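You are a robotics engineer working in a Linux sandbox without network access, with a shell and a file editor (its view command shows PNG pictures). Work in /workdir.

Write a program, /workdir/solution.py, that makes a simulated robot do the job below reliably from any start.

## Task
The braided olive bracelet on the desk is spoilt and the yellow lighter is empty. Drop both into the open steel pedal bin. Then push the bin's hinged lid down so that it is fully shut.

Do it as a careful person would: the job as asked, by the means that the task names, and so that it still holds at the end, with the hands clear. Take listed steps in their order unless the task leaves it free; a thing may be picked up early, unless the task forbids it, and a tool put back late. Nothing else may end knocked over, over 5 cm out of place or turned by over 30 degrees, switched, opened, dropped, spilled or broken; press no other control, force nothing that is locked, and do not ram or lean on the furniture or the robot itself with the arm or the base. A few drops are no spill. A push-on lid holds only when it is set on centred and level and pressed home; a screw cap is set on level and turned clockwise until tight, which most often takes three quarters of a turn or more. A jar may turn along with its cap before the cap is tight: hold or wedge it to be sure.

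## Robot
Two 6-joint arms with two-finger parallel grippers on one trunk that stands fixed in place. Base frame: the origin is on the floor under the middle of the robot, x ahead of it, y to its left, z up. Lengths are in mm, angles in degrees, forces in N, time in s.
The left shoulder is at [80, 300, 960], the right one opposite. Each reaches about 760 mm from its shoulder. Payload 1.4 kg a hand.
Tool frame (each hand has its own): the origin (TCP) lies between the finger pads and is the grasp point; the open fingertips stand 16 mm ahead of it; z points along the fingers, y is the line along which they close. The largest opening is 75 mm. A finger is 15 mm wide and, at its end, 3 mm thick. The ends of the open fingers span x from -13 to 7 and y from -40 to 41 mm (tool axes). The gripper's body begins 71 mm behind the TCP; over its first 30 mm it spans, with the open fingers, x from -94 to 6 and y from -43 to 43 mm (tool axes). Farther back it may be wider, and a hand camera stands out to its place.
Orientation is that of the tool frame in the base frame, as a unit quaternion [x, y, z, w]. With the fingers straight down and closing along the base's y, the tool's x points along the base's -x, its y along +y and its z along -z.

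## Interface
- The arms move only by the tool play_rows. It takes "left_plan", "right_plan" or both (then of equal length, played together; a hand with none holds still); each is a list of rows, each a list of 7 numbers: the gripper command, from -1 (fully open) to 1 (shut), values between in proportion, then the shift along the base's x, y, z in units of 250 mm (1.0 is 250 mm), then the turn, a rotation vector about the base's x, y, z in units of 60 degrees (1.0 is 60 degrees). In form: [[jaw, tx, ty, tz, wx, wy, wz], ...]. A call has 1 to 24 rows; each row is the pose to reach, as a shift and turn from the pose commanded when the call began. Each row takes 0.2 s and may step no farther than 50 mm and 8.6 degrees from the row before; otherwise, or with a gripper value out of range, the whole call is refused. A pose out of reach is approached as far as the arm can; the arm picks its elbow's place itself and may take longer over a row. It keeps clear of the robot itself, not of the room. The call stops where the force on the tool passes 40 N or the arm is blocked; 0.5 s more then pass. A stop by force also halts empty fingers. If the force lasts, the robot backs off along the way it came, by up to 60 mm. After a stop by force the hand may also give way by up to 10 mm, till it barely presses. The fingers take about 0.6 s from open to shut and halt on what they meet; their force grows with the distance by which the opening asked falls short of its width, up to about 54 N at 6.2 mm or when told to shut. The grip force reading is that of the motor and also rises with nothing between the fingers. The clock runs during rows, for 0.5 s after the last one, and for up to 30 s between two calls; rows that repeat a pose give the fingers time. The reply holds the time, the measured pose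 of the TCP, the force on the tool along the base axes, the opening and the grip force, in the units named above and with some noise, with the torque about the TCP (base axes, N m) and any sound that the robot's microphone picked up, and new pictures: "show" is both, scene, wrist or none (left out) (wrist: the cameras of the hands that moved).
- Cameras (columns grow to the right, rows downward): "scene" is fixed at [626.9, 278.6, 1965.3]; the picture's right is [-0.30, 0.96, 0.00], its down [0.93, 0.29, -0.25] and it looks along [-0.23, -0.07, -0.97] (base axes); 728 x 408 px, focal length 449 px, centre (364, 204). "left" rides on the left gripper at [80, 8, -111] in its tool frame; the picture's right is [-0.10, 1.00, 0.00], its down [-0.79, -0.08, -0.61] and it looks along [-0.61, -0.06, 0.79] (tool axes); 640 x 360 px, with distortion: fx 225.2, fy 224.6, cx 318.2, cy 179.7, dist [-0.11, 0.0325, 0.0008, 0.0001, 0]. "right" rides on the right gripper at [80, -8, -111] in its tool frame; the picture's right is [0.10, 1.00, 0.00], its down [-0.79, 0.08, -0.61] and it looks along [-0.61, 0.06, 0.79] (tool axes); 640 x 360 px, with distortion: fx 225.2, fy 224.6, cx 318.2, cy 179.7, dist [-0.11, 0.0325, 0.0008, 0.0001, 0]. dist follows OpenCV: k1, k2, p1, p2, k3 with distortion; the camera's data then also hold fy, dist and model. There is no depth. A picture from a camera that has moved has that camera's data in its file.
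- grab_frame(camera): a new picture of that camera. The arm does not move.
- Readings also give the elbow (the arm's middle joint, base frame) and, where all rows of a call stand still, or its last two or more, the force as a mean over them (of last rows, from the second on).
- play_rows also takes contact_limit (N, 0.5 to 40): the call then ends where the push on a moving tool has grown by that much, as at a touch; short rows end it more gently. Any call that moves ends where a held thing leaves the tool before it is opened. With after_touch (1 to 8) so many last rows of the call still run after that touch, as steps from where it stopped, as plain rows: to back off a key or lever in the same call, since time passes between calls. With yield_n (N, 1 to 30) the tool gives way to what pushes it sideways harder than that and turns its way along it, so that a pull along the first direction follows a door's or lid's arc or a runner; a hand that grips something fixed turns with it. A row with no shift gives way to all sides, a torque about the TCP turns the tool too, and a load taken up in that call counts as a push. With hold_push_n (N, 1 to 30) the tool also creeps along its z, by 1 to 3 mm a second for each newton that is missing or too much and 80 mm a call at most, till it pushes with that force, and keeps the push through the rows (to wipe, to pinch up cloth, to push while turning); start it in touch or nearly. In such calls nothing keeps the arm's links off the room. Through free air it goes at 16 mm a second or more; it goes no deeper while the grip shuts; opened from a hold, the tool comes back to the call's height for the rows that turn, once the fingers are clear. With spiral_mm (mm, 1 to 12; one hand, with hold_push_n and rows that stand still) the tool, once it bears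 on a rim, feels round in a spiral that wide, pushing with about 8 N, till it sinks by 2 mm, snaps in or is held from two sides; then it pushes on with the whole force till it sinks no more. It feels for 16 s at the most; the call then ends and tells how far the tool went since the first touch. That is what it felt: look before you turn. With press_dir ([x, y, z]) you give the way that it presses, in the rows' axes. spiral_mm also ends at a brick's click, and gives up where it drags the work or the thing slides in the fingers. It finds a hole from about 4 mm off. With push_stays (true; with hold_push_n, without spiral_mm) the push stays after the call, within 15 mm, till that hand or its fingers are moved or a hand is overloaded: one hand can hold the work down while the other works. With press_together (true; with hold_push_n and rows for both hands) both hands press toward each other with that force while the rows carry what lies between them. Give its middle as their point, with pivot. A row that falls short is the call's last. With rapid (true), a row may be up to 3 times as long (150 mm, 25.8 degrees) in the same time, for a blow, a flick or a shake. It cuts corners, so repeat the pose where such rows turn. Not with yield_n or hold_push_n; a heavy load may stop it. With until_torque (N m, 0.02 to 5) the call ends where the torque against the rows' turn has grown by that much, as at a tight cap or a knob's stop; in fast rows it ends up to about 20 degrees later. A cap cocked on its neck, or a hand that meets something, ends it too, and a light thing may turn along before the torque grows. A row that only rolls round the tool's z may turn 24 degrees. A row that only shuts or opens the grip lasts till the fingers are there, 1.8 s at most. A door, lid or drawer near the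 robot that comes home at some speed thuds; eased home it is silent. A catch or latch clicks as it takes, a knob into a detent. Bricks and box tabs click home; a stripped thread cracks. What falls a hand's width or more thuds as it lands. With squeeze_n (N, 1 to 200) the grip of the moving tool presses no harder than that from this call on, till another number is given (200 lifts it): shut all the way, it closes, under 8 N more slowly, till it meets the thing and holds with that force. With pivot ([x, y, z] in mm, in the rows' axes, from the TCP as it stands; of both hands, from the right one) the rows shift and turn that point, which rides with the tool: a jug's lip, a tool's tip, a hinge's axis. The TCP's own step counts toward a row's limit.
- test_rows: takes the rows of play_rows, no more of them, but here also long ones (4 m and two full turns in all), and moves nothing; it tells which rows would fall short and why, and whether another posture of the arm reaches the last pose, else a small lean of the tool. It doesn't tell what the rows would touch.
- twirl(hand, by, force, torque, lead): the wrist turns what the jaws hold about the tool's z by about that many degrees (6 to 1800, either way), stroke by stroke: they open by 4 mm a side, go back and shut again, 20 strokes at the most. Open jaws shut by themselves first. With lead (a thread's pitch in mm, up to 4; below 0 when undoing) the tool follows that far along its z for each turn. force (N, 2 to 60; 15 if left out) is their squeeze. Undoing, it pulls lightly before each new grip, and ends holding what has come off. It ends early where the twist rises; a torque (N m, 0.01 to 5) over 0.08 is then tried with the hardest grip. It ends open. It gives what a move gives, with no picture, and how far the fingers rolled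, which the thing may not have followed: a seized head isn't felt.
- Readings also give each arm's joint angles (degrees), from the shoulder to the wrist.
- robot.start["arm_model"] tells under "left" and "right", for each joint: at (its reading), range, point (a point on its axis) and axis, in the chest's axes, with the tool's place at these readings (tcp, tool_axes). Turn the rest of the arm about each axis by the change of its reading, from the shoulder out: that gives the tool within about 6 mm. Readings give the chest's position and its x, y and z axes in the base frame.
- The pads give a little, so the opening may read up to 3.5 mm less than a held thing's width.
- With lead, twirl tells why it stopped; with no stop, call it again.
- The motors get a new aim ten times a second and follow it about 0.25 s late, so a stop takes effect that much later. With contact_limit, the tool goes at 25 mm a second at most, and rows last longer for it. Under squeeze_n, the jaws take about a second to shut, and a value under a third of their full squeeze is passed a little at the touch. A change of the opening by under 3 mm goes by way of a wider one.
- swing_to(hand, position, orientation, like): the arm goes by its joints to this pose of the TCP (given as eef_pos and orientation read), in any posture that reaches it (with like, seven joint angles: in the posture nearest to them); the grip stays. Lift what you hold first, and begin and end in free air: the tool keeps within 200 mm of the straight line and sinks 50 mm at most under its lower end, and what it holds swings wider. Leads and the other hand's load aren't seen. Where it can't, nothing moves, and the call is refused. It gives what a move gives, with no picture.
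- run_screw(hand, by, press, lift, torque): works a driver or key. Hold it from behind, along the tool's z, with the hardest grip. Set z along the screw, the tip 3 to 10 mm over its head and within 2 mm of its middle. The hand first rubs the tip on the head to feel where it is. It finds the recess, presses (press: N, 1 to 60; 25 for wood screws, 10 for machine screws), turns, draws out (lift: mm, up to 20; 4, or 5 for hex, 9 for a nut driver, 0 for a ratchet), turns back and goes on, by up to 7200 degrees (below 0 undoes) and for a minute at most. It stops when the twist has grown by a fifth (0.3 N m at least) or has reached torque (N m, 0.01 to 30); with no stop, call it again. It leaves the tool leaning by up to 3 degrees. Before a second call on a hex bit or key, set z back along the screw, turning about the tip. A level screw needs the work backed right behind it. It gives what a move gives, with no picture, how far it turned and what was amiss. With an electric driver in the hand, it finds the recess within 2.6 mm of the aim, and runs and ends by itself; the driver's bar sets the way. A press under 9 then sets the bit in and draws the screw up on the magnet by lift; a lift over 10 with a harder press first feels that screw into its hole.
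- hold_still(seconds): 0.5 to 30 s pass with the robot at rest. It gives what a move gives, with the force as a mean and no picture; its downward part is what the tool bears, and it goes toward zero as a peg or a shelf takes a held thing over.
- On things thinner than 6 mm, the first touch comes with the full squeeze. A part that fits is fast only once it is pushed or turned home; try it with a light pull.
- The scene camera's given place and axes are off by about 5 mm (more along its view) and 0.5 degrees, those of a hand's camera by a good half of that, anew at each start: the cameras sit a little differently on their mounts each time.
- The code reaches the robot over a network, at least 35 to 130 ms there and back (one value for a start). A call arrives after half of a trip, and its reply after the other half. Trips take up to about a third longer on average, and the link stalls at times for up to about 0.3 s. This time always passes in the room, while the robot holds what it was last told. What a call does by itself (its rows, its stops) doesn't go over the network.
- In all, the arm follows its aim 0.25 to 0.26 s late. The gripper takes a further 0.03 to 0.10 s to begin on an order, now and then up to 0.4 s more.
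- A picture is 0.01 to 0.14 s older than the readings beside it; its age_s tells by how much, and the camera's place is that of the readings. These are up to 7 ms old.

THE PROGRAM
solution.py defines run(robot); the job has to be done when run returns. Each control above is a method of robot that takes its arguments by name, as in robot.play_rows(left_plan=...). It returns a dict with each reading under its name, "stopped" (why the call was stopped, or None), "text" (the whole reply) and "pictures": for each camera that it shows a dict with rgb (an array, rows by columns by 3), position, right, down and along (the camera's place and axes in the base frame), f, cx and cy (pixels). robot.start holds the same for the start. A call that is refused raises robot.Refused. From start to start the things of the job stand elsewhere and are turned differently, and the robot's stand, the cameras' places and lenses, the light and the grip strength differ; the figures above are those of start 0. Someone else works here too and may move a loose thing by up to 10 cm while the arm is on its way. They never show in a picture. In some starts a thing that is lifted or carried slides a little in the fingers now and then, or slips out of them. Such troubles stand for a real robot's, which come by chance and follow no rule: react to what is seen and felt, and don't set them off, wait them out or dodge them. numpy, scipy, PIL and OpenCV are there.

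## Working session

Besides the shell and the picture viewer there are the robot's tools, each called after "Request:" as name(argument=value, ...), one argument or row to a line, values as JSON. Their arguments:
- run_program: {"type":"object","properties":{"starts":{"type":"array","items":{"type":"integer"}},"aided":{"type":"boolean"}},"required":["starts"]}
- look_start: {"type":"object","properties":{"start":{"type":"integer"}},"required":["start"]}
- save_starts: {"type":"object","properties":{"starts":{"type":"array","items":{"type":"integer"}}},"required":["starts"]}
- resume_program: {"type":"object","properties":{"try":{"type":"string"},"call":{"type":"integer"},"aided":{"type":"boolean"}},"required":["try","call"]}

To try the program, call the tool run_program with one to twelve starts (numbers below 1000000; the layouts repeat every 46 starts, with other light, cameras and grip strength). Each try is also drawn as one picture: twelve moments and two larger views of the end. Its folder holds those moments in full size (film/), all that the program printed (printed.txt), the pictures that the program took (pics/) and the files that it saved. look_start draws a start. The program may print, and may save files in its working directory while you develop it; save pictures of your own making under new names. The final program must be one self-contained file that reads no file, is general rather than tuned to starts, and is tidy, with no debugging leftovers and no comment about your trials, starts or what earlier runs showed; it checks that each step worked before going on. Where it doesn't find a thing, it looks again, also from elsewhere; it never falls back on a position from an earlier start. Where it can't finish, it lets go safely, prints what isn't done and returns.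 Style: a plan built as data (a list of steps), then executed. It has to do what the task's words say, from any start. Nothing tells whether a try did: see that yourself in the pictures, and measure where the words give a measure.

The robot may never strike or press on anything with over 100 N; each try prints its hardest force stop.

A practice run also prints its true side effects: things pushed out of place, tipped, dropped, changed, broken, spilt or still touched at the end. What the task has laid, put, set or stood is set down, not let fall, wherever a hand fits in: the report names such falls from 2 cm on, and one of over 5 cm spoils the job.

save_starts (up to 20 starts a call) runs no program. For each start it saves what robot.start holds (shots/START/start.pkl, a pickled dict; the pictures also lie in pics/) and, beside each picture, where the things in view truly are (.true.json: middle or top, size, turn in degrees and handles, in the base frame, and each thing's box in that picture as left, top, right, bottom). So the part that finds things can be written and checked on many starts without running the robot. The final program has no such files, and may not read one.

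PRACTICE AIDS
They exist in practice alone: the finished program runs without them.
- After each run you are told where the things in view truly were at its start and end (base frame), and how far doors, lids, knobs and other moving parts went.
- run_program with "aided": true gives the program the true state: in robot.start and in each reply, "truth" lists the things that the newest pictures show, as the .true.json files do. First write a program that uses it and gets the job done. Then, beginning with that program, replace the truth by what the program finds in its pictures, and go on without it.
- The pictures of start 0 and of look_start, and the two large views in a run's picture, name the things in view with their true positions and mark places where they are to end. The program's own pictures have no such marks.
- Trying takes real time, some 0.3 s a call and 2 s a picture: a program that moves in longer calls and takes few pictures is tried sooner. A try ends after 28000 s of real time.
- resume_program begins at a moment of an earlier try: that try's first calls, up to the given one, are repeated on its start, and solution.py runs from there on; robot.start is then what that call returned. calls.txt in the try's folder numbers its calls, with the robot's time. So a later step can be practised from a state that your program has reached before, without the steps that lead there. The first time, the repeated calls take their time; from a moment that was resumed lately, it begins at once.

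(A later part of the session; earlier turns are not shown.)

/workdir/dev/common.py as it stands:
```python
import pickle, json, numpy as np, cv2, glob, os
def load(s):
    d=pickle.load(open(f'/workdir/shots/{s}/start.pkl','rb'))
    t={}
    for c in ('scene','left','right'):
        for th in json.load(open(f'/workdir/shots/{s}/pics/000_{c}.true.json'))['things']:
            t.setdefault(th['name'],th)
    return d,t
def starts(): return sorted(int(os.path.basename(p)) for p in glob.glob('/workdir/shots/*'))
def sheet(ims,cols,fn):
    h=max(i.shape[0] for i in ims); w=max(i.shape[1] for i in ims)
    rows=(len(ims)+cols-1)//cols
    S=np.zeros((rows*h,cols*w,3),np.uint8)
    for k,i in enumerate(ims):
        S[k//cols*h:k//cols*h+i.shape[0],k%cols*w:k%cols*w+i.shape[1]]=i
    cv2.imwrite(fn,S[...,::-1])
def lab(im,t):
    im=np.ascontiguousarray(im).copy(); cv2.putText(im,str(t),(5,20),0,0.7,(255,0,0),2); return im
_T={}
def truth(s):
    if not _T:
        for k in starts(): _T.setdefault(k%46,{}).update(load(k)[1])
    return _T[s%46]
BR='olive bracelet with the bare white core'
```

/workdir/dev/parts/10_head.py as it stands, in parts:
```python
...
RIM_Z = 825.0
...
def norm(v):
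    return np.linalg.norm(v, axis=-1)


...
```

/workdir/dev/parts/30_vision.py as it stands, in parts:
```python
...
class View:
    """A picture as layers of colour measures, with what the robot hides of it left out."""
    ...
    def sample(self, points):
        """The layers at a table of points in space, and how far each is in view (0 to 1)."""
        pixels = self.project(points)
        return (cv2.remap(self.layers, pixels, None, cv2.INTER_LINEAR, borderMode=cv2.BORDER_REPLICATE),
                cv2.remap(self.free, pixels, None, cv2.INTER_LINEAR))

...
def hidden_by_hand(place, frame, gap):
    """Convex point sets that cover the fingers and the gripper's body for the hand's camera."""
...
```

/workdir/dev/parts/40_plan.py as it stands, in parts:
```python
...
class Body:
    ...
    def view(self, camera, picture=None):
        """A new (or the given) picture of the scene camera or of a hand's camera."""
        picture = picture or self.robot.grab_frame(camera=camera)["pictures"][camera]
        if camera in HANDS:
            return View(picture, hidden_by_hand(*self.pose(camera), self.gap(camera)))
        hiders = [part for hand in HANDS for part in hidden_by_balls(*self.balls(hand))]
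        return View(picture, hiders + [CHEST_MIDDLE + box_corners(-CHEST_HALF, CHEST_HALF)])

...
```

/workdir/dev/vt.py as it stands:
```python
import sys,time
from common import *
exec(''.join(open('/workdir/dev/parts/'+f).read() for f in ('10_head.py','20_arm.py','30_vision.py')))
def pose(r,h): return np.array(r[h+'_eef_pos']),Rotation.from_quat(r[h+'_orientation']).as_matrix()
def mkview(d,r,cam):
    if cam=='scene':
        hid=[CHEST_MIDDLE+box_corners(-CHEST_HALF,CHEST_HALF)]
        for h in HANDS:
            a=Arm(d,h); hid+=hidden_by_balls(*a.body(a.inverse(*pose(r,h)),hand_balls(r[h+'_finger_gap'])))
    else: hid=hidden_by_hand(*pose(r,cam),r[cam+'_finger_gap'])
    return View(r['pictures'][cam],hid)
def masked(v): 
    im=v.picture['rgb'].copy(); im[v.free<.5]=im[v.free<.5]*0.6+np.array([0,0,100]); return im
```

View /workdir/view/a.png

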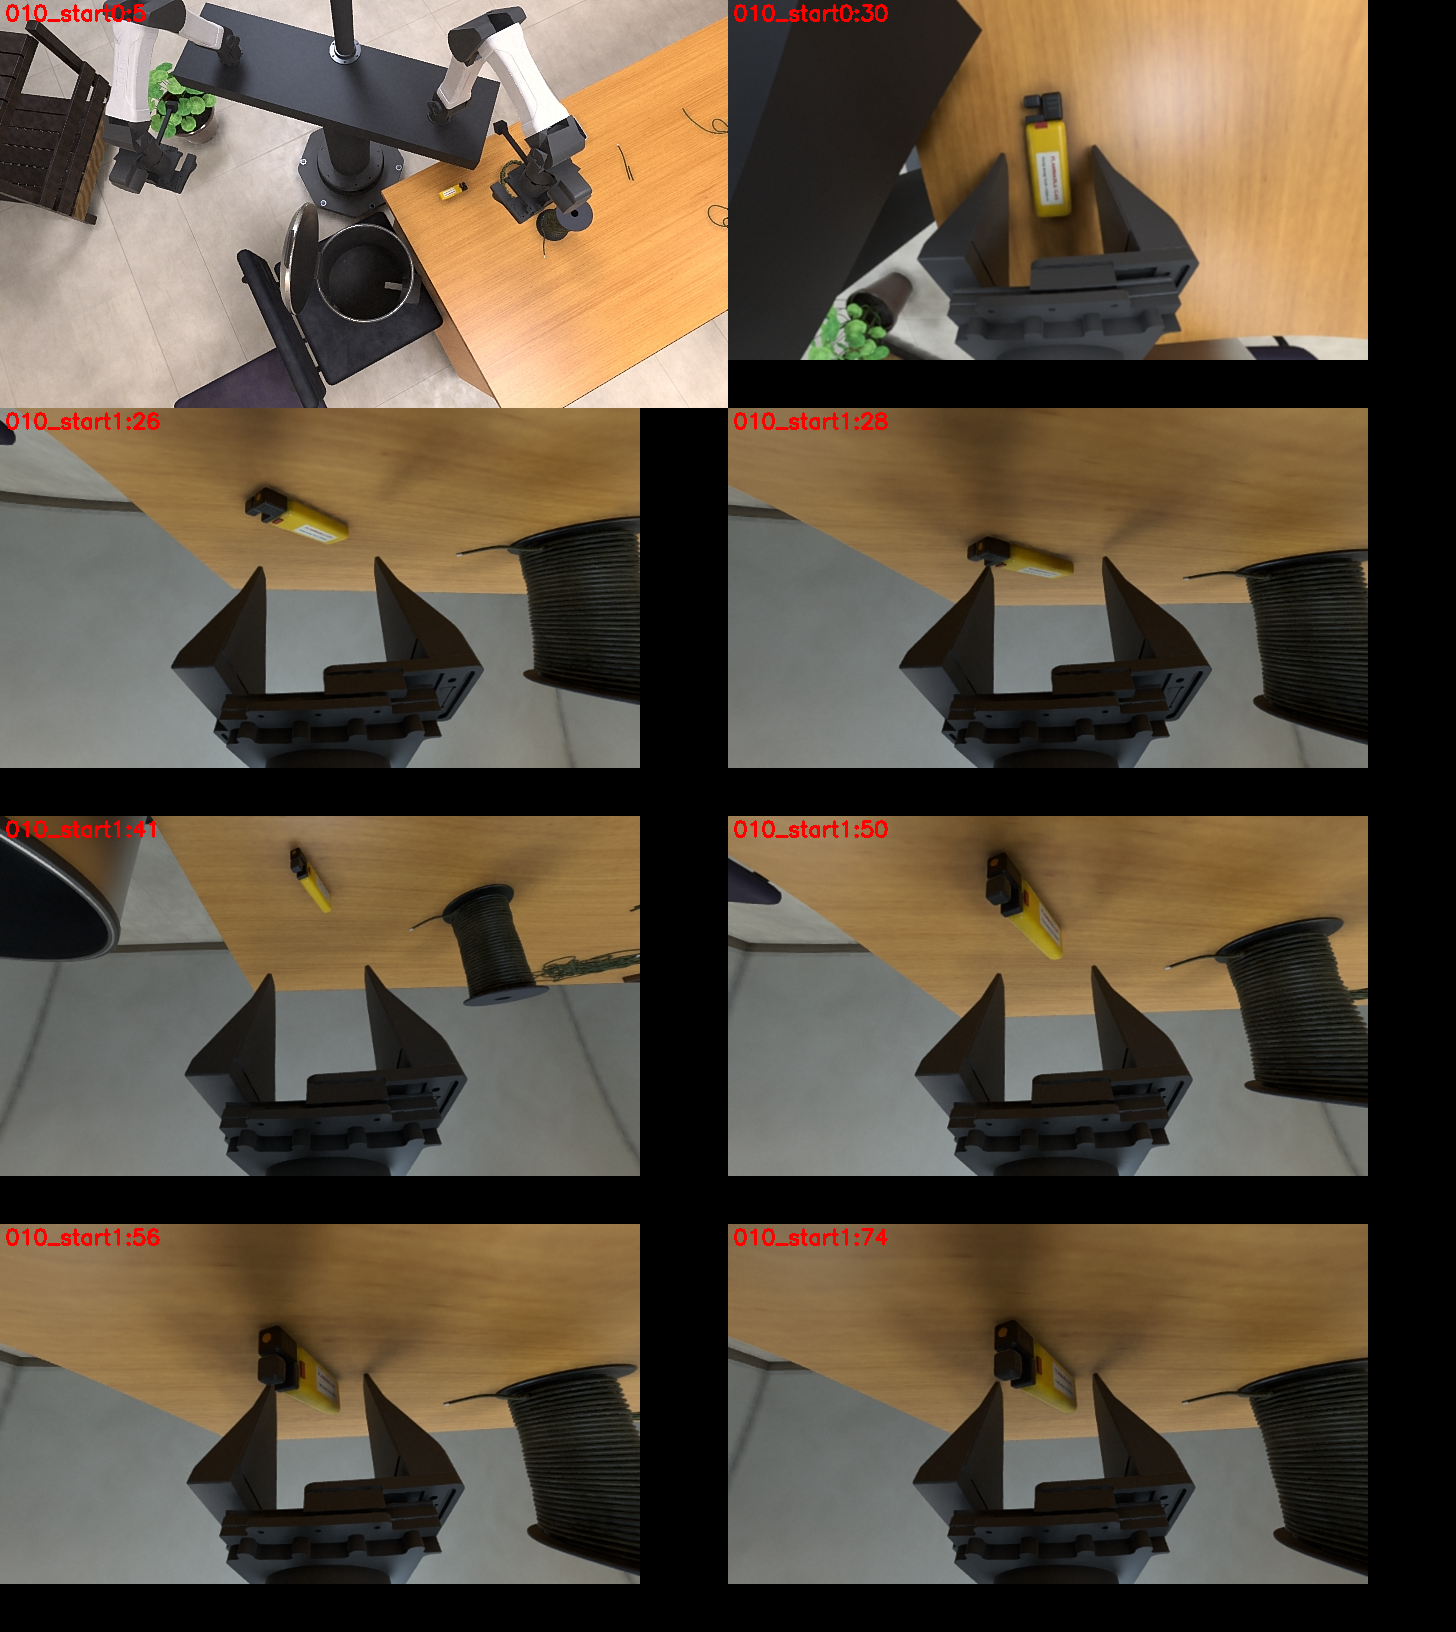

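View /workdir/view/bg.png

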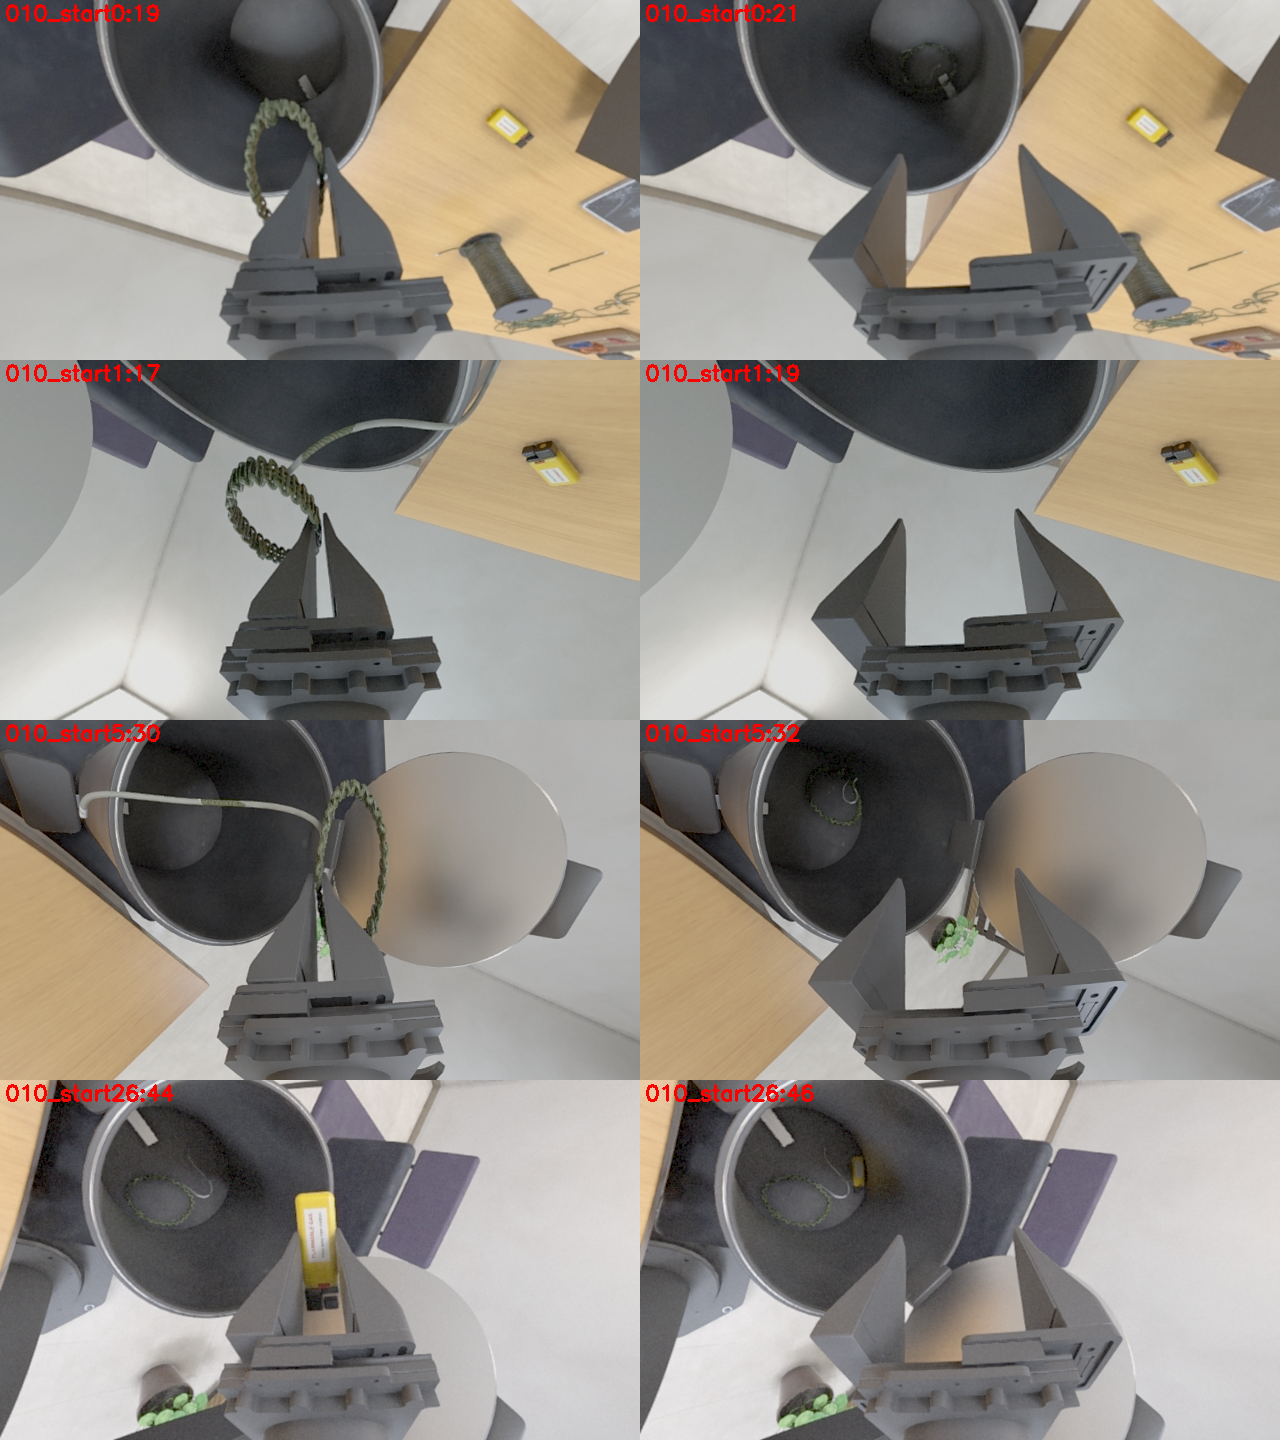

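```bash
cd /workdir/dev; cat > v6.py <<'E'
import pickle,glob,re,sys
from vt import *
def bottom(view,c):
    g=np.arange(-150,151,3.); x,y=np.meshgrid(g,g,indexing='ij')
    P=np.dstack([c[0]+x,c[1]+y,0*x+515]); cam=np.array(view.picture['position'])
    at=P+(cam-P)*((RIM_Z-515)/(cam[2]-515))
    ok=(np.hypot(x,y)<150)&(norm(at[...,:2]-c[:2])<95)
    L,F=view.sample(P); ok&=F>0.9
    L=cv2.GaussianBlur(L,(0,0),1.2)
    return L,ok,np.hypot(x,y)<110
ims=[]
for run in sorted(glob.glob('/workdir/runs/'+sys.argv[1])):
    log=pickle.load(open(run+'/log.pkl','rb')); txt=open(run+'/printed.txt').read()
    c=np.array(eval(re.findall(r'see bin (\[.*?\])',txt)[1]))
    for k,i in enumerate(int(m) for m in re.findall(r'#(\d+) grab_frame \S+ \S+ view<(?:carry_to_bin|let_fall|look_in)',txt)):
        n,kw,r=log[i]; rr=[x[2] for x in log[:i] if 'left_eef_pos' in x[2]][-1]
        v=View(r['pictures'][kw['camera']],hidden_by_hand(*pose(rr,kw['camera']),rr[kw['camera']+'_finger_gap']))
        L,ok,core=bottom(v,c)
        if ok.sum()<50: print(run[-12:],i,'not in view'); continue
        m=np.median(L[ok],0); D=L-m
        top=lambda a,n:np.sort(a[ok])[-n]
        print(run[-12:],i,'seen %.2f'%ok[core].mean(),'median',m.round(2),'yellow@40 %.3f @100 %.3f warm@40 %.3f light@40 %.0f'%(top(D[...,1],40),top(D[...,1],min(100,ok.sum())),top(D[...,2],40),top(D[...,0],40)))
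        im=np.dstack([D[...,2]*600,D[...,1]*2000,L[...,0]*1.5]).clip(0,255)*(0.25+0.75*ok[...,None])
        ims.append(lab(cv2.resize(im.astype(np.uint8),None,fx=2,fy=2),run.split('start')[1]+':%d'%i))
sheet(ims,7,'../view/a.png')
E
python3 v6.py '010*'
```

```text
s/010_start0 19 seen 0.88 median [ 2.194e+01  0.000e+00  1.000e-02 -0.000e+00] yellow@40 0.139 @100 0.129 warm@40 0.072 light@40 34
s/010_start0 21 seen 0.88 median [17.39  0.    0.   -0.  ] yellow@40 0.052 @100 0.044 warm@40 0.032 light@40 35
s/010_start0 35 seen 0.87 median [ 2.391e+01 -0.000e+00 -1.000e-02 -0.000e+00] yellow@40 0.082 @100 0.052 warm@40 0.107 light@40 37
s/010_start0 37 seen 0.88 median [ 2.247e+01 -0.000e+00 -1.000e-02 -0.000e+00] yellow@40 0.087 @100 0.069 warm@40 0.201 light@40 26
s/010_start1 17 not in view
s/010_start1 19 not in view
s/010_start1 32 not in view
s/010_start1 34 not in view
s/010_start1 79 seen 0.67 median [ 1.266e+01  1.000e-02 -0.000e+00 -1.000e-02] yellow@40 0.039 @100 0.024 warm@40 0.017 light@40 24
s/010_start1 81 seen 0.67 median [ 1.28e+01  1.00e-02 -0.00e+00 -1.00e-02] yellow@40 0.131 @100 0.055 warm@40 0.214 light@40 44
/010_start26 28 seen 0.40 median [ 2.333e+01 -2.000e-02 -1.000e-02  1.000e-02] yellow@40 0.027 @100 0.022 warm@40 0.035 light@40 24
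/010_start26 30 seen 0.42 median [ 2.751e+01 -2.000e-02 -0.000e+00  1.000e-02] yellow@40 0.077 @100 0.052 warm@40 0.037 light@40 27
/010_start26 44 seen 0.74 median [ 2.652e+01 -1.000e-02 -0.000e+00  0.000e+00] yellow@40 0.084 @100 0.072 warm@40 0.042 light@40 22
/010_start26 46 seen 0.76 median [ 2.798e+01 -1.000e-02  1.000e-02  1.000e-02] yellow@40 0.098 @100 0.076 warm@40 0.235 light@40 23
s/010_start5 30 seen 0.58 median [ 1.916e+01 -1.000e-02 -0.000e+00  0.000e+00] yellow@40 0.106 @100 0.074 warm@40 0.093 light@40 73
s/010_start5 32 seen 0.59 median [16.75 -0.    0.    0.  ] yellow@40 0.102 @100 0.081 warm@40 0.045 light@40 13
s/010_start5 52 seen 0.48 median [11.87 -0.    0.    0.  ] yellow@40 0.039 @100 0.028 warm@40 0.020 light@40 15
s/010_start5 54 seen 0.48 median [1.254e+01 0.000e+00 1.000e-02 0.000e+00] yellow@40 0.079 @100 0.065 warm@40 0.286 light@40 15
```

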